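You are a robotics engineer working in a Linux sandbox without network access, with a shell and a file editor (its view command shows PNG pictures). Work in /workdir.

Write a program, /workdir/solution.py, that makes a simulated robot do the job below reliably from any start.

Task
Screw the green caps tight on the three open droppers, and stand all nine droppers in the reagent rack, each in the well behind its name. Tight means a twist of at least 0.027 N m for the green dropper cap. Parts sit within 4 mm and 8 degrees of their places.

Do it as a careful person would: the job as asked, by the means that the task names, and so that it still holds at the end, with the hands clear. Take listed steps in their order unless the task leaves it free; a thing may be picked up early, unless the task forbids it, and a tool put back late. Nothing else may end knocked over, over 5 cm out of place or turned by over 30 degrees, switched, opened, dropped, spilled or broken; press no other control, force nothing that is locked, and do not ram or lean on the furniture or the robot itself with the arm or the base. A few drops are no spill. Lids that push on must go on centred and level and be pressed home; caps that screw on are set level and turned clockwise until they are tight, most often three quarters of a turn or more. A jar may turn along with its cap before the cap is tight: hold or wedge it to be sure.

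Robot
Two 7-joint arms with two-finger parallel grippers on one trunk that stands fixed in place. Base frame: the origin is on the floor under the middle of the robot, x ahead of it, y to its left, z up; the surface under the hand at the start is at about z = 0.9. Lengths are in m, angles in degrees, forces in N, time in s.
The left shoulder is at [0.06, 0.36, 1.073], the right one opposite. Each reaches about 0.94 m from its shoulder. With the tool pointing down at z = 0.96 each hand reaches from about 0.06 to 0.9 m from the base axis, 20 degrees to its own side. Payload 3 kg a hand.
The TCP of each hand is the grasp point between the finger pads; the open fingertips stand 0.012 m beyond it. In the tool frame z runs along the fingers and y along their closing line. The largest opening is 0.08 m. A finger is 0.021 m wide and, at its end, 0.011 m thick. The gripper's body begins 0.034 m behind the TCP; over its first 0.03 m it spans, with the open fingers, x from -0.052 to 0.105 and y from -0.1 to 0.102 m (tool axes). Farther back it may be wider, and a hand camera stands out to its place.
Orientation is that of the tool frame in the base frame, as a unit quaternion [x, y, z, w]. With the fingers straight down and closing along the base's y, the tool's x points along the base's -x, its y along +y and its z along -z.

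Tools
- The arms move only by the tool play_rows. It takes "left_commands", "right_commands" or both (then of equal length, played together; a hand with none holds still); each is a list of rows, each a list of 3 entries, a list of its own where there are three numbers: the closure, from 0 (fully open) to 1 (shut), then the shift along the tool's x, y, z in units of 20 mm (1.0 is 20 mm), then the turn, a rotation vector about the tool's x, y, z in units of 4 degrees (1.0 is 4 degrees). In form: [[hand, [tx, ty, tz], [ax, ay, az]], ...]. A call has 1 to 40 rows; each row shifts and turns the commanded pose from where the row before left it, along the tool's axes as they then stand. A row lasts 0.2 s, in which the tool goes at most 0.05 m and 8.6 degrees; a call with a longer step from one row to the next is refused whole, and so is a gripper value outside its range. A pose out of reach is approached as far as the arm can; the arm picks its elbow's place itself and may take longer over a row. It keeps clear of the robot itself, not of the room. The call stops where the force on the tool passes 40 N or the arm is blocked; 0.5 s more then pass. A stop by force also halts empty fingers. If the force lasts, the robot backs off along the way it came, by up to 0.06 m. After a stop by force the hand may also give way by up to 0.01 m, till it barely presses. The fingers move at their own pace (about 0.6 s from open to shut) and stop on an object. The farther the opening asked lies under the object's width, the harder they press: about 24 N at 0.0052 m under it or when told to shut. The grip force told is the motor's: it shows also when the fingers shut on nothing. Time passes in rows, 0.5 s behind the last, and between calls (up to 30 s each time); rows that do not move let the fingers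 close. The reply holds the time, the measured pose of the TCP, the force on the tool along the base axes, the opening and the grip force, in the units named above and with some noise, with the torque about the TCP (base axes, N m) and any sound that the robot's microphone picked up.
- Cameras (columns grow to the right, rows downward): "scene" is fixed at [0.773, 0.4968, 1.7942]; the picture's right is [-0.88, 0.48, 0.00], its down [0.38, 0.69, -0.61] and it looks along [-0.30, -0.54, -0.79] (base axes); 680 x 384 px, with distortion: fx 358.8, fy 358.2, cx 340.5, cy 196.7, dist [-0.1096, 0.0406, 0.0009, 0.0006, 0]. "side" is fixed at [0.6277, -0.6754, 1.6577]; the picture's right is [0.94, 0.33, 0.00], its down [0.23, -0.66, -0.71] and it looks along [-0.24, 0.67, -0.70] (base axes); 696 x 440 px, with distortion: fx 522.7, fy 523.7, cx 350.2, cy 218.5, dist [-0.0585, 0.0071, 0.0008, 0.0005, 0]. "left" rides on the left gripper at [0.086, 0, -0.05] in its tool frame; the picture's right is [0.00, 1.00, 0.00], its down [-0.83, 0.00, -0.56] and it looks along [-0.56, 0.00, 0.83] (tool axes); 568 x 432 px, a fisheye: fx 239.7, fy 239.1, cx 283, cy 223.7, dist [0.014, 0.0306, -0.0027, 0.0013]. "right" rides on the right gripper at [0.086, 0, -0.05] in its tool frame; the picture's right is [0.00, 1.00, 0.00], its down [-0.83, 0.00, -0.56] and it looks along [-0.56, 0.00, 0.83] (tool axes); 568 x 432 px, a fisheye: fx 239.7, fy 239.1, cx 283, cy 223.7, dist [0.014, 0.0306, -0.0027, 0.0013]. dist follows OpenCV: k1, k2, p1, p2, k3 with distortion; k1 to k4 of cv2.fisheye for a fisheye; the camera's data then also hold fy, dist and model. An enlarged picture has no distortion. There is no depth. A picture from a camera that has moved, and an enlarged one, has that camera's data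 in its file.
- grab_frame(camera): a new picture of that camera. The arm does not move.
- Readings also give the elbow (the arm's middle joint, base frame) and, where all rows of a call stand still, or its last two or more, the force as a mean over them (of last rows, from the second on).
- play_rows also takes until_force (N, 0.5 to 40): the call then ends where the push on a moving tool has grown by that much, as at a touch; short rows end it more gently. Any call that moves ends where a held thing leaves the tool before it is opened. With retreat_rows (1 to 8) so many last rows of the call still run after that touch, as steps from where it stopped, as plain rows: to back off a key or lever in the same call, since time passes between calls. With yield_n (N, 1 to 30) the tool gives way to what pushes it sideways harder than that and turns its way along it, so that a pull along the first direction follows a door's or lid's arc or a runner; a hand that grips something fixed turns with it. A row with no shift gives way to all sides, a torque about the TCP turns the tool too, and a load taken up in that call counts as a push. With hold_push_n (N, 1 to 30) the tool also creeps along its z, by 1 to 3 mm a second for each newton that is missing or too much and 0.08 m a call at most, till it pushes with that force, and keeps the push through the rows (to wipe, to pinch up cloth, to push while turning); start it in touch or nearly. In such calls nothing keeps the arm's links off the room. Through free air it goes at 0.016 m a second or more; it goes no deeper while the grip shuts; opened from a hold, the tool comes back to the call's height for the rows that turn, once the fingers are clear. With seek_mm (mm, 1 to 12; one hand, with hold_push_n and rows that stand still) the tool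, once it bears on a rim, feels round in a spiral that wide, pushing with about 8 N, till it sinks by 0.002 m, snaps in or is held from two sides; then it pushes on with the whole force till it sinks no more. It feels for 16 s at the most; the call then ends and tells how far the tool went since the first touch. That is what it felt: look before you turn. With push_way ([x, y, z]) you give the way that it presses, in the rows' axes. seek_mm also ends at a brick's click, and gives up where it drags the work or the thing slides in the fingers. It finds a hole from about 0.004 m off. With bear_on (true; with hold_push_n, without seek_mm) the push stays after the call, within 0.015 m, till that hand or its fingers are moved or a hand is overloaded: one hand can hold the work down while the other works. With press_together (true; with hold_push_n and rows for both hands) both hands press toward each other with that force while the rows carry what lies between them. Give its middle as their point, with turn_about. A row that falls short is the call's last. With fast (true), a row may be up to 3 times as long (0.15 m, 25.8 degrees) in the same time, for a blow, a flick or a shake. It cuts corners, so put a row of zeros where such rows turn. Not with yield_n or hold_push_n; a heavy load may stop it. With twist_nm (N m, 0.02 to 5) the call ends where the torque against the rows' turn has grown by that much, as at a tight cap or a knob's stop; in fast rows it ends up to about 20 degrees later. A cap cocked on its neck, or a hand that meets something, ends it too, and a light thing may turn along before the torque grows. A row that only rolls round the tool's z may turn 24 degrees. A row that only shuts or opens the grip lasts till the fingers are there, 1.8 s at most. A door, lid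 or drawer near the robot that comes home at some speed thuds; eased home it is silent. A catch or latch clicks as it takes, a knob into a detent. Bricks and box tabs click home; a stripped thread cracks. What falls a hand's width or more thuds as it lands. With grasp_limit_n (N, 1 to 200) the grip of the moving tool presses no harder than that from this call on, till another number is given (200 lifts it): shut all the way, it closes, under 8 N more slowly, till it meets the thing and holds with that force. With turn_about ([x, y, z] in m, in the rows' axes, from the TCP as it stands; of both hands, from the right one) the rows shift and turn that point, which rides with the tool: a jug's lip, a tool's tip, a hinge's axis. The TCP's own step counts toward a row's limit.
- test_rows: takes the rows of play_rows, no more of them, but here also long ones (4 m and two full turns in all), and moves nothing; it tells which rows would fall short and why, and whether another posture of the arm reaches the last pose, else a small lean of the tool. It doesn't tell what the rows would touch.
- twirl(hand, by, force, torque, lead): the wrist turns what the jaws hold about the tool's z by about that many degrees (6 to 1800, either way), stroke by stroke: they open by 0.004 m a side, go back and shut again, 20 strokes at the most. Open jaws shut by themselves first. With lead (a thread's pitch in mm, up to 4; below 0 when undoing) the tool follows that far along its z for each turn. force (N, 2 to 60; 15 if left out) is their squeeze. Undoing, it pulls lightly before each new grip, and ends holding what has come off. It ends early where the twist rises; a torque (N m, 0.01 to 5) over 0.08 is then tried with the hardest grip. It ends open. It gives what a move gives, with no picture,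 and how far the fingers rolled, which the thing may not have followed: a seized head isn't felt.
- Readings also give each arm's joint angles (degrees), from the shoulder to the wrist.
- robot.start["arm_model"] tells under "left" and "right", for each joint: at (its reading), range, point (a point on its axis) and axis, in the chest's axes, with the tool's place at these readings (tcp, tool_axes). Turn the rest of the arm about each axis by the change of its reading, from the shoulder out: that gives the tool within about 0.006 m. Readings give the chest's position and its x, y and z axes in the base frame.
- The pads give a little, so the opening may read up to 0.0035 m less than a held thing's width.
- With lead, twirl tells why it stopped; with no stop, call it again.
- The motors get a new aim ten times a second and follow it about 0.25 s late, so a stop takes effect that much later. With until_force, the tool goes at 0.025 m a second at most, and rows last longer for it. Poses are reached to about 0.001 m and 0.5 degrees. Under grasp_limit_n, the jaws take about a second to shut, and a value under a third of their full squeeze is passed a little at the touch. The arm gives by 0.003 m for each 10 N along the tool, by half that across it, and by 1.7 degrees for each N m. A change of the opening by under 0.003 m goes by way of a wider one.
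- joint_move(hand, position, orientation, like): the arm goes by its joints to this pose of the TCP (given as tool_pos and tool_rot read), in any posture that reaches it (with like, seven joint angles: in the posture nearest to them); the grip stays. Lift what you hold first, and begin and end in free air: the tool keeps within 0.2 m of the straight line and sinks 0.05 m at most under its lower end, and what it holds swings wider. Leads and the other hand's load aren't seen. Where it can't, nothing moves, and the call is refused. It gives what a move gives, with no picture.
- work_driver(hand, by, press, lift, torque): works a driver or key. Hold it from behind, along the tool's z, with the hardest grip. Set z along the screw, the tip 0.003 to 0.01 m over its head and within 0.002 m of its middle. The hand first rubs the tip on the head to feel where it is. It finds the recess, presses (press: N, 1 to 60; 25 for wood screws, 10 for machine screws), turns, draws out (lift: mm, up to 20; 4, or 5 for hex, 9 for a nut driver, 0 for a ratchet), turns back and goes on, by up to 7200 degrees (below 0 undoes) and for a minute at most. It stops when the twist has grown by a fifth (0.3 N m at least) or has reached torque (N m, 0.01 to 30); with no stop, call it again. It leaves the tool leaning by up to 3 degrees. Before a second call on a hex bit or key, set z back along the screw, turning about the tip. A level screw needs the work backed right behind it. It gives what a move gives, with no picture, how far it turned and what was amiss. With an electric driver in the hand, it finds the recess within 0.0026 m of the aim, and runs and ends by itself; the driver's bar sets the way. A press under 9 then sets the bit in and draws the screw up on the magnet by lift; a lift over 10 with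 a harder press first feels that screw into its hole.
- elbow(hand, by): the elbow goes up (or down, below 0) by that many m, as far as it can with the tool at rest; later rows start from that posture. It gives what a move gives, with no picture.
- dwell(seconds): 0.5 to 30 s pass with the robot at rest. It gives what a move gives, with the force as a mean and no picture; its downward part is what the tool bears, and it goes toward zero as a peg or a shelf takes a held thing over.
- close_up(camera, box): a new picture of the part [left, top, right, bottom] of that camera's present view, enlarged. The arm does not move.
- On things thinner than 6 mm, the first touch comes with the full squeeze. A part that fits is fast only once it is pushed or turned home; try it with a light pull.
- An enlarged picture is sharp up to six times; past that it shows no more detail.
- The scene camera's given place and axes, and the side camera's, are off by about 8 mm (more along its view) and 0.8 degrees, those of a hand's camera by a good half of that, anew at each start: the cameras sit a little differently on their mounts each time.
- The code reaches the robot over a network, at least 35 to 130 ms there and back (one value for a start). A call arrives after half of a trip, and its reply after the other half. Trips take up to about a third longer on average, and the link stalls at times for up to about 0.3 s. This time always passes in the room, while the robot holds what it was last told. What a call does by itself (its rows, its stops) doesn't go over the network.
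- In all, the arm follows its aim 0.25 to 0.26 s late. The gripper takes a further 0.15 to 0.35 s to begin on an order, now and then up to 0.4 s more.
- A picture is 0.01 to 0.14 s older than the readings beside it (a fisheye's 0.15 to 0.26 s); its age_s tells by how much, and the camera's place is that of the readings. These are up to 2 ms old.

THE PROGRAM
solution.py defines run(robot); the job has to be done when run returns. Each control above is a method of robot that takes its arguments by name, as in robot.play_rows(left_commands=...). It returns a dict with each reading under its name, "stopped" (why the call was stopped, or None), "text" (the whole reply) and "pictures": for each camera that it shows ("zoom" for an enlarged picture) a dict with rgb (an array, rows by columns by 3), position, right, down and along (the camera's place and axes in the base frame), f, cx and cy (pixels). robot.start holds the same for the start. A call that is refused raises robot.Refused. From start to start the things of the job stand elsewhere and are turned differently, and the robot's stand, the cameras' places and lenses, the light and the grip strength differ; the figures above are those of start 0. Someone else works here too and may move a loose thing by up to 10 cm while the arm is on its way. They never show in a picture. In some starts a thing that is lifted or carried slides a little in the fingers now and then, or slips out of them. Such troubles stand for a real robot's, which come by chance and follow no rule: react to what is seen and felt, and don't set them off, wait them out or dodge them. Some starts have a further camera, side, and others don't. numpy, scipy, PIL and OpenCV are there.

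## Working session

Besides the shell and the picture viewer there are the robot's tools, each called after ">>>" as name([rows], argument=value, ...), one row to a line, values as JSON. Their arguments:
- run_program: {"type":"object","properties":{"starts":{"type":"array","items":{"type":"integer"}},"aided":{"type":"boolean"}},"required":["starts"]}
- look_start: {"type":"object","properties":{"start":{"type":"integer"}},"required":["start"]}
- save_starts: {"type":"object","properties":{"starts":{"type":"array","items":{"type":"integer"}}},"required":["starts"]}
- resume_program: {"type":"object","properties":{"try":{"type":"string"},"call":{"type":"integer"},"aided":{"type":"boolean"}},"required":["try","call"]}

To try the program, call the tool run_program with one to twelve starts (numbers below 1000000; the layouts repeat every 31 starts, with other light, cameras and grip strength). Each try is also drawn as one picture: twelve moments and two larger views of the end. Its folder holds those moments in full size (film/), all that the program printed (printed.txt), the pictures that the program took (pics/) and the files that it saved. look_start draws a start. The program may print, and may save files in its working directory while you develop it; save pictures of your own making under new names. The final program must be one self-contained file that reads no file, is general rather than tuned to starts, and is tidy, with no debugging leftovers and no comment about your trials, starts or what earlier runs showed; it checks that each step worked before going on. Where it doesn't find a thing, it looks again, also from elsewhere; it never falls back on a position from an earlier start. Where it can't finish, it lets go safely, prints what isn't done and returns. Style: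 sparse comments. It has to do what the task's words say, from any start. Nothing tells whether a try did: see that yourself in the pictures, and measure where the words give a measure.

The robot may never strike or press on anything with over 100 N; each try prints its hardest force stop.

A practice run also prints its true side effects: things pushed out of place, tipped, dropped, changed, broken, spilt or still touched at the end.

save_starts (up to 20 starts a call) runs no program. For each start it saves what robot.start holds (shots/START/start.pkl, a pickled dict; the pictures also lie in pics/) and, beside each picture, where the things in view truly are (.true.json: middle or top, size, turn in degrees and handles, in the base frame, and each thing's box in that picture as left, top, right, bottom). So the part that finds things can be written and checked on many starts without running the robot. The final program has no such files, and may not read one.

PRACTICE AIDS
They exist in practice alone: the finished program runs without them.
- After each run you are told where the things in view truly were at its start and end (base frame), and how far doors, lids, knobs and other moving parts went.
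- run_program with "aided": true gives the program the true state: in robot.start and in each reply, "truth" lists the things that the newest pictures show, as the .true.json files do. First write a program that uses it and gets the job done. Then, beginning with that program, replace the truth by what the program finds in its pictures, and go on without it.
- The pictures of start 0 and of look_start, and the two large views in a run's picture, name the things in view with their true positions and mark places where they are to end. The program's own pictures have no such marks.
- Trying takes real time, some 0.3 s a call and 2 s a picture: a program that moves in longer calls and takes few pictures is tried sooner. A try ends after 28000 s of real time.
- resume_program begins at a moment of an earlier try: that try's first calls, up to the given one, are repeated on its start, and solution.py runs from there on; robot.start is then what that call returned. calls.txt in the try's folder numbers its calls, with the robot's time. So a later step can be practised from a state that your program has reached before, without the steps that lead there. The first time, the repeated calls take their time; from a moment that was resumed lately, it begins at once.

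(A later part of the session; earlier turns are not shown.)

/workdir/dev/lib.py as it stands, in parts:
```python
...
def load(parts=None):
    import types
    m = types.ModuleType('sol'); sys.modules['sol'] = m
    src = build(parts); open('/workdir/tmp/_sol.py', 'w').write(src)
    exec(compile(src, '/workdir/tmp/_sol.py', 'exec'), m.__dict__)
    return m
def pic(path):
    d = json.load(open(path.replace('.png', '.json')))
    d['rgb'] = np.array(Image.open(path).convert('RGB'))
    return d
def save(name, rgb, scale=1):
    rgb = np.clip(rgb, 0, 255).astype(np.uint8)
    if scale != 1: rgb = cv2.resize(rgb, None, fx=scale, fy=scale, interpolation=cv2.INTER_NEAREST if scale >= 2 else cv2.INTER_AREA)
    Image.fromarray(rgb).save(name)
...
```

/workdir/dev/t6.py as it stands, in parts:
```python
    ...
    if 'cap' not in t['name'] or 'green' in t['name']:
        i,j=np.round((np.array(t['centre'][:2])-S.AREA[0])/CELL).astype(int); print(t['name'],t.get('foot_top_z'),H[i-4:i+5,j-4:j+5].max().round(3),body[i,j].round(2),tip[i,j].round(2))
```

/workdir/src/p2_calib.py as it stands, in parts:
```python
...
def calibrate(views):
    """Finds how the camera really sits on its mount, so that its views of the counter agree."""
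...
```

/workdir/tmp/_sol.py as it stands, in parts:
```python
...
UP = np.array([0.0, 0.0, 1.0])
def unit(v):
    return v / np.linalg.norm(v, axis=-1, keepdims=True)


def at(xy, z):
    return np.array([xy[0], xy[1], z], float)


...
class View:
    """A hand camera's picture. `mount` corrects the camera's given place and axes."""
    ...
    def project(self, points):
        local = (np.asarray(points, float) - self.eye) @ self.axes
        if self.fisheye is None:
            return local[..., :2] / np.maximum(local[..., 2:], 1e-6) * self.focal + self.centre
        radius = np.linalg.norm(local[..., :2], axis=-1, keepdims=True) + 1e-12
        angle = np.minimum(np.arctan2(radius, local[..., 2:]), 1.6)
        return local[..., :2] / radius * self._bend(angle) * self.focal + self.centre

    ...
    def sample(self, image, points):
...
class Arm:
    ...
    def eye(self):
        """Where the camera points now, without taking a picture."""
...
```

>>> run_program(starts=[0,5,9,18,22,27], aided=true)

```text
start 0: the program ran to its end; ended at 74 s after 58 calls; force stops 0; side effects: none; picture: runs/012_start0/film.png
truly, at the start (base frame, m): thiosulfate dropper middle [0.659, 0.276, 0.941], turned -76.0 degrees; alkalinity dye dropper middle [0.652, 0.18, 0.941], turned -70.0 degrees; acid titrant dropper middle [0.778, 0.026, 0.94], turned -51.0 degrees; dpd buffer dropper middle [0.547, -0.194, 0.94], turned 129.0 degrees; dpd dye dropper middle [0.608, -0.095, 0.94], turned -114.0 degrees; phenol red dropper middle [0.685, -0.147, 0.94], turned -87.0 degrees; calcium buffer dropper middle [0.642, 0.015, 0.94], turned -106.0 degrees; calcium dye dropper middle [0.652, -0.035, 0.94], turned -81.0 degrees; edta titrant dropper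 middle [0.68, -0.209, 0.94], turned -70.0 degrees; green dropper cap middle [0.784, 0.197, 0.913], turned -106.0 degrees; green dropper cap middle [0.731, 0.109, 0.913], turned -113.0 degrees; green dropper cap middle [0.809, 0.095, 0.913], turned -72.0 degrees; yellow dropper cap middle [0.547, -0.194, 0.971], turned 129.0 degrees; photometer vial middle [0.54, -0.27, 0.936], turned -90.0 degrees; yellow dropper cap middle [0.608, -0.095, 0.971], turned -114.0 degrees; photometer vial middle [0.53, -0.34, 0.936], turned -90.0 degrees
truly, at the end (base frame, m): thiosulfate dropper middle [0.659, 0.276, 0.941], turned -76.0 degrees; alkalinity dye dropper middle [0.652, 0.18, 0.941], turned -70.0 degrees; acid titrant dropper middle [0.778, 0.026, 0.94], turned -51.0 degrees; dpd buffer dropper middle [0.547, -0.194, 0.94], turned 129.0 degrees; dpd dye dropper middle [0.608, -0.095, 0.94], turned -114.0 degrees; phenol red dropper middle [0.685, -0.147, 0.94], turned -87.0 degrees; calcium buffer dropper middle [0.642, 0.015, 0.94], turned -106.0 degrees; calcium dye dropper middle [0.652, -0.035, 0.94], turned -81.0 degrees; edta titrant dropper middle [0.68, -0.209, 0.94], turned -70.0 degrees; green dropper cap middle [0.784, 0.197, 0.913], turned -106.0 degrees; green dropper cap middle [0.731, 0.109, 0.913], turned -113.0 degrees; green dropper cap middle [0.809, 0.095, 0.913], turned -72.0 degrees; blue dropper cap middle [0.68, -0.209, 0.971], turned -70.0 degrees; red dropper cap middle [0.685, -0.147, 0.971], turned -87.0 degrees; yellow dropper cap middle [0.547, -0.194, 0.971], turned 129.0 degrees; yellow dropper cap middle [0.608, -0.095, 0.971], turned -114.0 degrees
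truly, parts that move: zero button slides from 0 (shut) to 3 (open) mm: -0 at the start, -0 to -0 on the way, -0 at the end; photometer lid turns from 0 (shut) to 88 (open) degrees: 0 at the start, 0 to 0 on the way, 0 at the end; power button slides from 0 (shut) to 3 (open) mm: -0 at the start, -0 to -0 on the way, -0 at the end
real 139.54498887062073 74.1 7

start 5: the program ran to its end; ended at 66 s after 50 calls; force stops 0; side effects: none; picture: runs/012_start5/film.png
truly, at the start (base frame, m): thiosulfate dropper middle [0.525, 0.346, 0.94], turned -80.0 degrees; alkalinity dye dropper middle [0.668, 0.177, 0.941], turned 2.0 degrees; acid titrant dropper middle [0.641, 0.099, 0.941], turned -83.0 degrees; dpd buffer dropper middle [0.664, -0.067, 0.94], turned 3.0 degrees; dpd dye dropper middle [0.569, -0.221, 0.94], turned -125.0 degrees; phenol red dropper middle [0.659, 0.0, 0.94], turned -114.0 degrees; calcium buffer dropper middle [0.779, -0.043, 0.94], turned -73.0 degrees; calcium dye dropper middle [0.633, -0.202, 0.94], turned -120.0 degrees; edta titrant dropper middle [0.649, -0.256, 0.94], turned -169.0 degrees; green dropper cap middle [0.828, 0.191, 0.913], turned 144.0 degrees; green dropper cap middle [0.78, 0.13, 0.913], turned -91.0 degrees; green dropper cap middle [0.761, 0.018, 0.913], turned -59.0 degrees; yellow dropper cap middle [0.569, -0.221, 0.971], turned -125.0 degrees; blue dropper cap middle [0.633, -0.202, 0.971], turned -120.0 degrees; blue dropper cap middle [0.649, -0.256, 0.971], turned -169.0 degrees; photometer vial middle [0.54, -0.27, 0.936], turned -90.0 degrees
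truly, at the end (base frame, m): thiosulfate dropper middle [0.525, 0.346, 0.94], turned -80.0 degrees; alkalinity dye dropper middle [0.668, 0.177, 0.941], turned 2.0 degrees; acid titrant dropper middle [0.641, 0.099, 0.941], turned -83.0 degrees; dpd buffer dropper middle [0.664, -0.067, 0.94], turned 3.0 degrees; dpd dye dropper middle [0.569, -0.221, 0.94], turned -125.0 degrees; phenol red dropper middle [0.659, 0.0, 0.94], turned -114.0 degrees; calcium buffer dropper middle [0.779, -0.043, 0.94], turned -73.0 degrees; calcium dye dropper middle [0.633, -0.202, 0.94], turned -120.0 degrees; edta titrant dropper middle [0.649, -0.256, 0.94], turned -169.0 degrees; green dropper cap middle [0.828, 0.191, 0.913], turned 144.0 degrees; green dropper cap middle [0.78, 0.13, 0.913], turned -91.0 degrees; green dropper cap middle [0.761, 0.018, 0.913], turned -59.0 degrees; yellow dropper cap middle [0.569, -0.221, 0.971], turned -125.0 degrees; blue dropper cap middle [0.633, -0.202, 0.971], turned -120.0 degrees; photometer vial middle [0.54, -0.27, 0.936], turned -90.0 degrees; blue dropper cap middle [0.649, -0.256, 0.971], turned -169.0 degrees
truly, parts that move: zero button slides from 0 (shut) to 3 (open) mm: -0 at the start, -0 to -0 on the way, -0 at the end; power button slides from 0 (shut) to 3 (open) mm: -0 at the start, -0 to -0 on the way, -0 at the end; photometer lid turns from 0 (shut) to 88 (open) degrees: 0 at the start, 0 to 0 on the way, 0 at the end
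real 128.58010983467102 66.0 5

start 9: the program ran to its end; ended at 50 s after 44 calls; force stops 0; side effects: none; picture: runs/012_start9/film.png
truly, at the start (base frame, m): thiosulfate dropper middle [0.708, 0.145, 0.941], turned 30.0 degrees; alkalinity dye dropper middle [0.782, 0.082, 0.94], turned 96.0 degrees; acid titrant dropper middle [0.682, -0.084, 0.94], turned -98.0 degrees; dpd buffer dropper middle [0.747, -0.22, 0.94], turned -12.0 degrees; dpd dye dropper middle [0.755, -0.366, 0.94], turned -95.0 degrees; phenol red dropper middle [0.631, -0.184, 0.94], turned -90.0 degrees; calcium buffer dropper middle [0.785, -0.108, 0.94], turned -52.0 degrees; calcium dye dropper middle [0.676, -0.143, 0.94], turned -64.0 degrees; edta titrant dropper middle [0.846, -0.327, 0.94], turned 180.0 degrees; green dropper cap middle [0.792, 0.132, 0.913], turned -63.0 degrees; green dropper cap middle [0.877, 0.025, 0.913], turned -92.0 degrees; green dropper cap middle [0.793, 0.004, 0.913], turned -113.0 degrees; photometer vial middle [0.59, -0.37, 0.936], turned -90.0 degrees; reagent rack middle [0.418, -0.36, 0.915], turned -90.0 degrees; red dropper cap middle [0.631, -0.184, 0.971], turned -90.0 degrees; spa sample bottle cap middle [0.8, 0.36, 1.023], turned -84.0 degrees
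truly, at the end (base frame, m): thiosulfate dropper middle [0.708, 0.145, 0.941], turned 30.0 degrees; alkalinity dye dropper middle [0.782, 0.082, 0.94], turned 96.0 degrees; acid titrant dropper middle [0.682, -0.084, 0.94], turned -98.0 degrees; dpd buffer dropper middle [0.747, -0.22, 0.94], turned -12.0 degrees; dpd dye dropper middle [0.755, -0.366, 0.94], turned -95.0 degrees; phenol red dropper middle [0.631, -0.184, 0.94], turned -90.0 degrees; calcium buffer dropper middle [0.785, -0.108, 0.94], turned -52.0 degrees; calcium dye dropper middle [0.676, -0.143, 0.94], turned -64.0 degrees; edta titrant dropper middle [0.846, -0.327, 0.94], turned 180.0 degrees; green dropper cap middle [0.792, 0.132, 0.913], turned -63.0 degrees; green dropper cap middle [0.877, 0.025, 0.913], turned -92.0 degrees; green dropper cap middle [0.793, 0.004, 0.913], turned -113.0 degrees; yellow dropper cap middle [0.747, -0.22, 0.971], turned -12.0 degrees; blue dropper cap middle [0.677, -0.143, 0.971], turned -64.0 degrees; red dropper cap middle [0.631, -0.184, 0.971], turned -90.0 degrees; yellow dropper cap middle [0.755, -0.366, 0.971], turned -95.0 degrees
truly, parts that move: zero button slides from 0 (shut) to 3 (open) mm: -0 at the start, -0 to -0 on the way, -0 at the end; photometer lid turns from 0 (shut) to 88 (open) degrees: 0 at the start, 0 to 0 on the way, 0 at the end
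real 103.15566873550415 50.0 4

start 18: the program ran to its end; ended at 67 s after 54 calls; force stops 0; side effects: none; picture: runs/012_start18/film.png
truly, at the start (base frame, m): thiosulfate dropper middle [0.629, 0.169, 0.941], turned -151.0 degrees; alkalinity dye dropper middle [0.652, 0.08, 0.941], turned -70.0 degrees; acid titrant dropper middle [0.643, -0.003, 0.941], turned -81.0 degrees; dpd buffer dropper middle [0.696, -0.263, 0.94], turned -94.0 degrees; dpd dye dropper middle [0.569, -0.304, 0.94], turned -90.0 degrees; phenol red dropper middle [0.673, -0.094, 0.94], turned -62.0 degrees; calcium buffer dropper middle [0.663, -0.16, 0.94], turned -119.0 degrees; calcium dye dropper middle [0.615, -0.089, 0.94], turned -103.0 degrees; edta titrant dropper middle [0.743, -0.358, 0.94], turned -99.0 degrees; green dropper cap middle [0.821, 0.061, 0.913], turned -176.0 degrees; green dropper cap middle [0.73, -0.021, 0.913], turned -69.0 degrees; green dropper cap middle [0.826, -0.049, 0.913], turned -99.0 degrees; yellow dropper cap middle [0.569, -0.304, 0.971], turned -90.0 degrees; photometer vial middle [0.54, -0.37, 0.936], turned -90.0 degrees; photometer vial middle [0.53, -0.44, 0.936], turned -90.0 degrees; reagent rack middle [0.368, -0.36, 0.915], turned -90.0 degrees
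truly, at the end (base frame, m): thiosulfate dropper middle [0.629, 0.169, 0.941], turned -151.0 degrees; alkalinity dye dropper middle [0.652, 0.08, 0.941], turned -70.0 degrees; acid titrant dropper middle [0.643, -0.003, 0.941], turned -81.0 degrees; dpd buffer dropper middle [0.696, -0.263, 0.94], turned -94.0 degrees; dpd dye dropper middle [0.569, -0.304, 0.94], turned -90.0 degrees; phenol red dropper middle [0.673, -0.094, 0.94], turned -62.0 degrees; calcium buffer dropper middle [0.663, -0.16, 0.94], turned -119.0 degrees; calcium dye dropper middle [0.615, -0.089, 0.94], turned -103.0 degrees; edta titrant dropper middle [0.743, -0.358, 0.94], turned -99.0 degrees; green dropper cap middle [0.821, 0.061, 0.913], turned -176.0 degrees; green dropper cap middle [0.73, -0.021, 0.913], turned -69.0 degrees; green dropper cap middle [0.826, -0.049, 0.913], turned -99.0 degrees; blue dropper cap middle [0.663, -0.16, 0.971], turned -119.0 degrees; red dropper cap middle [0.673, -0.094, 0.971], turned -62.0 degrees; blue dropper cap middle [0.615, -0.089, 0.971], turned -103.0 degrees; yellow dropper cap middle [0.696, -0.263, 0.971], turned -94.0 degrees
truly, parts that move: photometer lid turns from 0 (shut) to 88 (open) degrees: 0 at the start, 0 to 0 on the way, 0 at the end
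real 130.62366485595703 66.8 6

start 22: the program ran to its end; ended at 66 s after 54 calls; force stops 0; side effects: none; picture: runs/012_start22/film.png
truly, at the start (base frame, m): thiosulfate dropper middle [0.69, 0.21, 0.941], turned -102.0 degrees; alkalinity dye dropper middle [0.702, 0.13, 0.941], turned -70.0 degrees; acid titrant dropper middle [0.69, 0.048, 0.941], turned -95.0 degrees; dpd buffer dropper middle [0.705, -0.143, 0.94], turned -152.0 degrees; dpd dye dropper middle [0.589, -0.253, 0.94], turned -67.0 degrees; phenol red dropper middle [0.725, -0.059, 0.94], turned 180.0 degrees; calcium buffer dropper middle [0.714, -0.21, 0.94], turned -82.0 degrees; calcium dye dropper middle [0.772, -0.093, 0.94], turned -70.0 degrees; edta titrant dropper middle [0.828, -0.163, 0.94], turned -86.0 degrees; green dropper cap middle [0.787, 0.142, 0.913], turned -120.0 degrees; green dropper cap middle [0.858, 0.071, 0.913], turned -126.0 degrees; green dropper cap middle [0.832, -0.055, 0.913], turned -77.0 degrees; yellow dropper cap middle [0.589, -0.253, 0.971], turned -67.0 degrees; photometer vial middle [0.59, -0.32, 0.936], turned -90.0 degrees; photometer vial middle [0.58, -0.39, 0.936], turned -90.0 degrees; reagent rack middle [0.418, -0.31, 0.915], turned -90.0 degrees
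truly, at the end (base frame, m): thiosulfate dropper middle [0.69, 0.21, 0.941], turned -102.0 degrees; alkalinity dye dropper middle [0.702, 0.13, 0.941], turned -70.0 degrees; acid titrant dropper middle [0.69, 0.048, 0.941], turned -95.0 degrees; dpd buffer dropper middle [0.705, -0.143, 0.94], turned -152.0 degrees; dpd dye dropper middle [0.589, -0.253, 0.94], turned -67.0 degrees; phenol red dropper middle [0.725, -0.059, 0.94], turned 180.0 degrees; calcium buffer dropper middle [0.714, -0.21, 0.94], turned -82.0 degrees; calcium dye dropper middle [0.772, -0.093, 0.94], turned -70.0 degrees; edta titrant dropper middle [0.828, -0.163, 0.94], turned -86.0 degrees; green dropper cap middle [0.787, 0.142, 0.913], turned -120.0 degrees; green dropper cap middle [0.858, 0.071, 0.913], turned -126.0 degrees; green dropper cap middle [0.832, -0.055, 0.913], turned -77.0 degrees; blue dropper cap middle [0.714, -0.21, 0.971], turned -82.0 degrees; yellow dropper cap middle [0.705, -0.143, 0.971], turned -152.0 degrees; yellow dropper cap middle [0.589, -0.253, 0.971], turned -67.0 degrees; blue dropper cap middle [0.772, -0.093, 0.971], turned -70.0 degrees
truly, parts that move: zero button slides from 0 (shut) to 3 (open) mm: -0 at the start, -0 to -0 on the way, -0 at the end; photometer lid turns from 0 (shut) to 88 (open) degrees: 0 at the start, 0 to 0 on the way, 0 at the end
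real 127.0504424571991 66.3 6

start 27: the program ran to its end; ended at 73 s after 54 calls; force stops 0; side effects: none; picture: runs/012_start27/film.png
truly, at the start (base frame, m): thiosulfate dropper middle [0.61, 0.314, 0.94], turned -154.0 degrees; alkalinity dye dropper middle [0.721, 0.132, 0.941], turned 128.0 degrees; acid titrant dropper middle [0.693, 0.048, 0.941], turned -84.0 degrees; dpd buffer dropper middle [0.649, -0.071, 0.94], turned -48.0 degrees; dpd dye dropper middle [0.572, -0.168, 0.94], turned -92.0 degrees; phenol red dropper middle [0.742, -0.193, 0.94], turned -76.0 degrees; calcium buffer dropper middle [0.712, -0.057, 0.94], turned -125.0 degrees; calcium dye dropper middle [0.83, -0.261, 0.94], turned -4.0 degrees; edta titrant dropper middle [0.785, -0.313, 0.94], turned -136.0 degrees; green dropper cap middle [0.793, 0.229, 0.913], turned -102.0 degrees; green dropper cap middle [0.85, -0.037, 0.913], turned -98.0 degrees; green dropper cap middle [0.792, 0.108, 0.913], turned -66.0 degrees; yellow dropper cap middle [0.572, -0.168, 0.971], turned -92.0 degrees; pH comparator middle [0.622, 0.394, 0.947], turned -82.0 degrees; yellow dropper cap middle [0.649, -0.071, 0.971], turned -48.0 degrees; paper towel middle [0.645, 0.13, 0.9]
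truly, at the end (base frame, m): thiosulfate dropper middle [0.61, 0.314, 0.94], turned -154.0 degrees; alkalinity dye dropper middle [0.721, 0.132, 0.941], turned 128.0 degrees; acid titrant dropper middle [0.693, 0.048, 0.941], turned -84.0 degrees; dpd buffer dropper middle [0.649, -0.071, 0.94], turned -48.0 degrees; dpd dye dropper middle [0.572, -0.168, 0.94], turned -92.0 degrees; phenol red dropper middle [0.742, -0.193, 0.94], turned -76.0 degrees; calcium buffer dropper middle [0.712, -0.057, 0.94], turned -125.0 degrees; calcium dye dropper middle [0.83, -0.261, 0.94], turned -4.0 degrees; edta titrant dropper middle [0.785, -0.313, 0.94], turned -136.0 degrees; green dropper cap middle [0.793, 0.229, 0.913], turned -102.0 degrees; green dropper cap middle [0.85, -0.037, 0.913], turned -98.0 degrees; green dropper cap middle [0.792, 0.108, 0.913], turned -66.0 degrees; red dropper cap middle [0.742, -0.193, 0.971], turned -76.0 degrees; blue dropper cap middle [0.83, -0.261, 0.971], turned -4.0 degrees; blue dropper cap middle [0.785, -0.313, 0.971], turned -136.0 degrees; blue dropper cap middle [0.712, -0.057, 0.971], turned -125.0 degrees
truly, parts that move: zero button slides from 0 (shut) to 3 (open) mm: -0 at the start, -0 to -0 on the way, -0 at the end; photometer lid turns from 0 (shut) to 88 (open) degrees: 0 at the start, 0 to 0 on the way, 0 at the end
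real 128.60206842422485 72.6 6
```

```bash
cd /workdir; cat > dev/t8.py <<'EOF'
from lib import *
S = load(['p0','p1','p2','p5'])
M=pickle.load(open('/workdir/tmp/mounts.pkl','rb'))
Z=[]
for st in (0,5,9,18,22,27):
  log=json.load(open(f'/workdir/runs/012_start{st}/log.json'))
  for h in S.HANDS:
    V=[S.View(pic(f),h) for f in sorted(glob.glob(f'/workdir/runs/012_start{st}/pics/*_{h}.png'))[1:]]
    M[st,h]=S.calibrate(V)
    L=[l for l in log if l[0]==h]
    A=[];b=[];rot=[]
    for v,l in zip(V,L):
        R=S.Rotation.from_quat(l[2]).as_matrix()
        A.append(np.hstack([np.eye(3)[:,:2],R])); b.append(np.array(v.picture['position'])-l[1])
        rot.append(S.Rotation.from_matrix(R.T@v.axes).as_rotvec(degrees=True))
    x,*_=np.linalg.lstsq(np.vstack(A),np.concatenate(b),rcond=None)
    print(st,h,V[0].rgb.shape,V[0].focal,(x*1000).round(1),((np.vstack(A)@x-np.concatenate(b)).std()*1000).round(2),np.std(rot,0).round(3),'move err',np.round([np.linalg.norm(np.array(l[1])-l[4])*1000 for l in L],0))
  for i,(t,p,h) in enumerate(pickle.load(open(f'/workdir/runs/012_start{st}/shots.pkl','rb'))):
    Z.append((st,t,p,h))
pickle.dump(M,open('/workdir/tmp/mounts.pkl','wb')); pickle.dump(Z,open('/workdir/tmp/zooms.pkl','wb'))
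ims=[cv2.resize(p['rgb'],(260,260),interpolation=cv2.INTER_AREA) for _,_,p,_ in Z]
ims+=[ims[0]*0]*(-len(ims)%7)
save('/workdir/tmp/a.png',np.vstack([np.hstack(ims[i:i+7]) for i in range(0,len(ims),7)]))
print([(p['rgb'].shape,round(p['f'])) for _,_,p,_ in Z][:8])
EOF
cd dev; python3 t8.py
```

```text
DBG calib 908 0.152 [-0.5   0.36  8.41  0.12 -0.31 -0.86]
0 left (432, 568, 3) [239.7 239.1] [  0.9  -0.5  86.3  -0.  -50.6] 0.15 [0.049 0.1   0.025] move err [1. 3. 3. 2. 1. 2. 1. 2. 2.]
DBG calib 1000 0.12 [ 6.23  2.18  0.19  0.18 -0.3  -0.22]
0 right (432, 568, 3) [239.7 239.1] [  0.3  -1.3  86.3  -0.1 -50.5] 0.15 [0.074 0.044 0.046] move err [2. 6. 4. 3. 1. 1. 1. 3. 5.]
DBG calib 748 0.172 [ 0.63 -4.26 -7.85 -0.32 -0.31 -0.04]
5 left (432, 568, 3) [239.7 239.1] [  0.5  -0.8  86.3  -0.1 -50.6] 0.16 [0.055 0.03  0.032] move err [1. 2. 1. 1. 0. 2. 1. 1. 1.]
DBG calib 987 0.146 [1.43 1.06 4.36 0.   0.42 0.03]
5 right (432, 568, 3) [239.7 239.1] [ -0.3  -1.3  86.2   0.  -50.5] 0.2 [0.035 0.052 0.037] move err [1. 2. 1. 3. 2. 2. 2. 2. 2.]
DBG calib 1011 0.202 [-6.05  3.79  6.91 -0.09 -0.04 -0.02]
9 left (432, 568, 3) [239.7 239.1] [ -0.7   0.3  86.2   0.1 -50.5] 0.12 [0.05  0.066 0.037] move err [2. 5. 2. 2. 1. 3. 3. 4. 4.]
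DBG calib 1019 0.144 [  2.51   1.55 -11.08   0.1    0.49   0.53]
9 right (432, 568, 3) [239.7 239.1] [ -0.3   1.   86.3  -0.1 -50.6] 0.16 [0.046 0.037 0.045] move err [1. 4. 2. 2. 3. 3. 4. 2. 2.]
DBG calib 956 0.216 [-1.61  2.51  8.95 -0.29  0.25 -0.19]
18 left (432, 568, 3) [239.7 239.1] [ -0.7  -0.3  86.2   0.1 -50.5] 0.11 [0.11  0.071 0.037] move err [2. 4. 3. 3. 3. 4. 3. 5. 5.]
DBG calib 1077 0.177 [ 2.59  2.02  7.52 -0.04  0.04 -0.35]
18 right (432, 568, 3) [239.7 239.1] [ -1.    0.5  86.2  -0.  -50.6] 0.15 [0.114 0.092 0.02 ] move err [1. 3. 3. 5. 1. 2. 2. 3. 4.]
DBG calib 913 0.214 [ 6.26 -0.1   2.85 -0.07  0.37 -0.24]
22 left (432, 568, 3) [239.7 239.1] [ -0.8   0.4  86.2  -0.1 -50.5] 0.14 [0.049 0.079 0.045] move err [0. 2. 2. 3. 1. 1. 1. 1. 2.]
DBG calib 1043 0.142 [-2.66 -5.04  2.91 -0.05  0.34 -0.22]
22 right (432, 568, 3) [239.7 239.1] [ -0.6   1.5  86.2  -0.  -50.6] 0.15 [0.07  0.096 0.028] move err [2. 1. 1. 3. 1. 2. 2. 1. 1.]
DBG calib 959 0.169 [-1.21  1.12 -9.07  0.07  0.42 -0.45]
27 left (432, 568, 3) [239.7 239.1] [  0.5   0.7  86.3   0.  -50.6] 0.15 [0.047 0.044 0.042] move err [1. 1. 1. 3. 1. 1. 1. 1. 1.]
DBG calib 1062 0.173 [ 1.34 -2.35  1.16  0.18  0.2   0.  ]
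27 right (432, 568, 3) [239.7 239.1] [  1.2   0.3  86.3  -0.1 -50.6] 0.2 [0.037 0.056 0.048] move err [1. 2. 2. 1. 1. 1. 1. 1. 2.]
[((568, 568, 3), 864), ((568, 568, 3), 852), ((568, 568, 3), 864), ((568, 568, 3), 856), ((568, 568, 3), 858), ((568, 568, 3), 868), ((568, 568, 3), 871), ((568, 568, 3), 858)]
```

View /workdir/tmp/a.png

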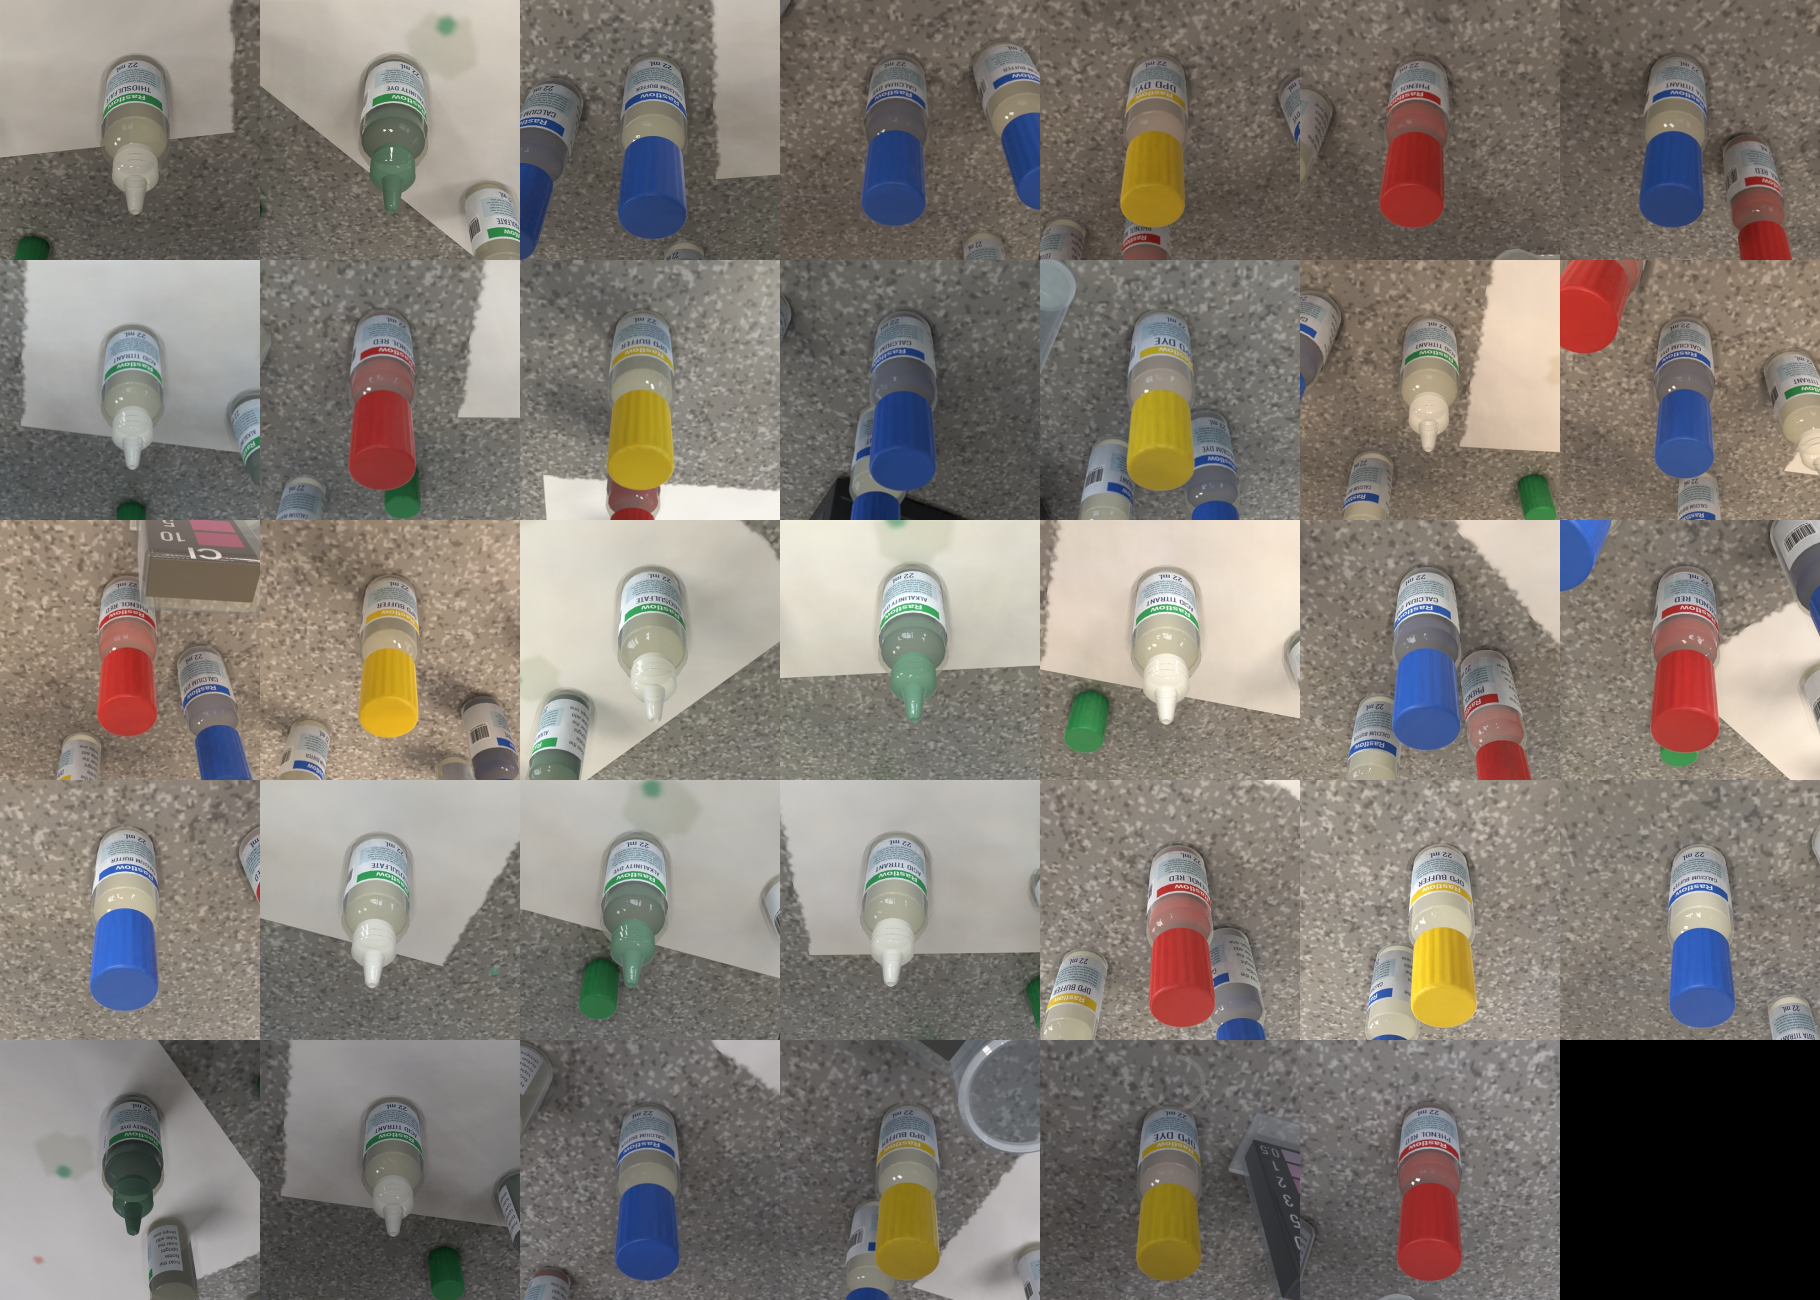

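```bash
cd /workdir; cat > src/p3_fit.py <<'EOF'


def outline(view, shape, base, axis):
    """Short strokes along the edges that a round thing shows to the view."""
    to_eye = view.eye - base
    height = to_eye @ axis
    distance = np.linalg.norm(to_eye - height * axis)
    front = (to_eye - height * axis) / distance
    along = np.linspace(0, 1, 12)
    strokes = []
    for kind, *numbers in shape:
        if kind == 'side':
            r0, h0, r1, h1 = numbers
            radii, heights = r0 + (r1 - r0) * along, h0 + (h1 - h0) * along
            angles = np.arccos(np.clip((radii + (r1 - r0) / (h1 - h0) * (height - heights)) / distance, -1, 1))
            strokes += [(radii, heights, angles), (radii, heights, -angles)]
        else:
            middle = 0 if kind == 'near' else np.pi
            strokes += [(numbers[0] + 0 * along, numbers[1] + 0 * along, middle + 0.75 * (along + part))
                        for part in (-1.5, -0.5, 0.5)]
    radii, heights, angles = (np.array(part)[..., None] for part in zip(*strokes))
    return base + heights * axis + radii * (np.cos(angles) * front + np.sin(angles) * np.cross(axis, front))


def slopes(view, blur):
    image = cv2.GaussianBlur(np.log(view.rgb.astype(np.float32) + 20), (0, 0), blur)
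    return [cv2.Sobel(image, cv2.CV_32F, *order) * (blur * 0.31) for order in ((1, 0), (0, 1))]


def edge_strength(view, gradients, strokes, moved):
    """How sharply the picture changes across each of the moved strokes."""
    tangents = unit(np.gradient(view.project(strokes), axis=-2))
    across = (view.sample(gradients[0], moved) * tangents[..., 1:] - view.sample(gradients[1], moved) * tangents[..., :1])
    return np.linalg.norm(across.mean(-2), axis=-1)


def fit(views, shape, base, axis=UP, shifts=(), tilts=()):
    """Moves a shape onto the edges in the pictures, by the given shifts and tilts at most."""
    freedoms = np.array([[*shift, 0, 0, 0] for shift in shifts] + [[0, 0, 0, *tilt] for tilt in tilts])
    middle = np.mean([stroke[2] for stroke in shape])
    spans = np.linalg.norm(freedoms[:, :3], axis=1) + 0.02 * np.linalg.norm(freedoms[:, 3:], axis=1)
    step = 0.0007 if len(freedoms) < 3 else 0.0011
    counts = np.ceil(spans / step).astype(int)
    freedoms = freedoms / counts[:, None]
    for stage in range(4):
        trials = np.stack(np.meshgrid(*[np.arange(-n, n + 1) for n in counts]), -1).reshape(-1, len(counts)) @ freedoms
        pivot, strengths = base + middle * axis, []
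        for view in views:
            strokes = outline(view, shape, base, axis)
            moved = strokes + trials[:, None, None, :3] + np.cross(trials[:, None, None, 3:], strokes - pivot)
            blur = max(1.0, 0.55 * step * view.focal[0] / np.linalg.norm(pivot - view.eye))
            strengths.append(edge_strength(view, slopes(view, blur), strokes, moved))
        scores = np.sqrt(np.concatenate(strengths, 1)).mean(1)
        best = trials[np.argmax(scores)]
        axis = Rotation.from_rotvec(best[3:]).apply(axis)
        base = pivot + best[:3] - middle * axis
        freedoms, step, counts = freedoms / 2.2, step / 2.2, np.full(len(counts), 3 if len(counts) < 4 else 2)
    return base, axis, scores.max()
EOF
cat > dev/t9.py <<'EOF'
from lib import *
S = load(['p0','p1','p2','p3','p5'])
M=pickle.load(open('/workdir/tmp/mounts.pkl','rb')); Z=pickle.load(open('/workdir/tmp/zooms.pkl','rb'))
CAP=[('side',.0105,.060,.0105,.083),('near',.0105,.058),('far',.0105,.085)]
XY=[(0.004,0,0),(0,0.004,0)]
rs=np.arange(0.001,0.015,0.0001); hs=np.arange(0,0.09,0.0002)
acc={'c':[], 'o':[]}
for st,t,p,h in Z:
    v=S.View(p,h,M[st,h]); c=S.at(t['centre'],0.9)
    op=t['name'].split()[0] in('thiosulfate','acid','alkalinity')
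    if not op:
        b,a,s=S.fit([v],CAP,c,shifts=XY)
        f=S.unit((v.eye-c)[:2]); e=(b-c)[:2]*1000
        print(st,t['name'][:12],e.round(2),'along',(e@f).round(2),round(s,2)); c=b
    else: c[2]=t['foot_top_z'][0]
    g=S.slopes(v,1.2); out=[]
    for kind in('near','far','side'):
        base=S.outline(v,[(kind,0.01,0.04)] if kind!='side' else [('side',.01,.039,.01,.041)],c,S.UP)
        rad=(base-c)*[1,1,0]/0.01; dz=(base-c-[0,0,0.04])*[0,0,1]
        moved=c+rs[None,:,None,None,None]*rad+hs[:,None,None,None,None]*S.UP+dz
        out.append(S.edge_strength(v,g,base,moved).mean(-1))
    acc['o' if op else 'c'].append(np.hstack(out))
im=np.hstack([np.mean(acc[k],0) for k in 'co'])
pickle.dump((im,rs,hs),open('/workdir/tmp/prof.pkl','wb'))
im=cv2.resize(np.clip(im*600,0,255)[::-1],None,fx=2,fy=2).astype(np.uint8); im=cv2.cvtColor(im,cv2.COLOR_GRAY2RGB)
for mm in range(0,90,5): cv2.putText(im,str(mm),(0,int(900-mm*10)),0,0.4,(255,255,0)); cv2.line(im,(0,900-mm*10),(12,900-mm*10),(255,255,0))
save('/workdir/tmp/a.png',im)
EOF
cd dev; python3 t9.py
```

```text
0 calcium buff [ 1.26 -0.06] along -1.26 0.55
0 calcium dye  [0.6  0.08] along -0.6 0.5
0 dpd dye drop [ 1.33 -1.26] along -1.8 0.53
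0 phenol red d [ 2.   -0.89] along -2.19 0.53
0 edta titrant [ 0.53 -0.23] along -0.22 0.57
5 phenol red d [ 0.06 -0.67] along -0.02 0.55
5 dpd buffer d [-0.8  -1.26] along 1.15 0.53
5 calcium dye  [ 0.24 -1.21] along -1.18 0.5
5 dpd dye drop [-0.08 -1.33] along -0.02 0.53
9 calcium dye  [0.97 1.71] along -1.31 0.51
9 phenol red d [0.08 2.  ] along 0.04 0.54
9 dpd buffer d [-1.44  2.3 ] along -2.45 0.59
18 calcium dye  [0.3 0.8] along 0.26 0.46
18 phenol red d [-1.03  1.64] along -0.67 0.56
18 calcium buff [-0.3   0.83] along 0.46 0.59
22 phenol red d [0.14 0.83] along 0.67 0.51
22 dpd buffer d [0.44 1.4 ] along 1.02 0.56
22 calcium buff [0.44 2.53] along -0.17 0.62
27 calcium buff [1.94 0.12] along -1.14 0.55
27 dpd buffer d [1.27 1.13] along -1.66 0.53
27 dpd dye drop [2.08 0.74] along -2.18 0.48
27 phenol red d [0.49 1.03] along -0.65 0.51
```

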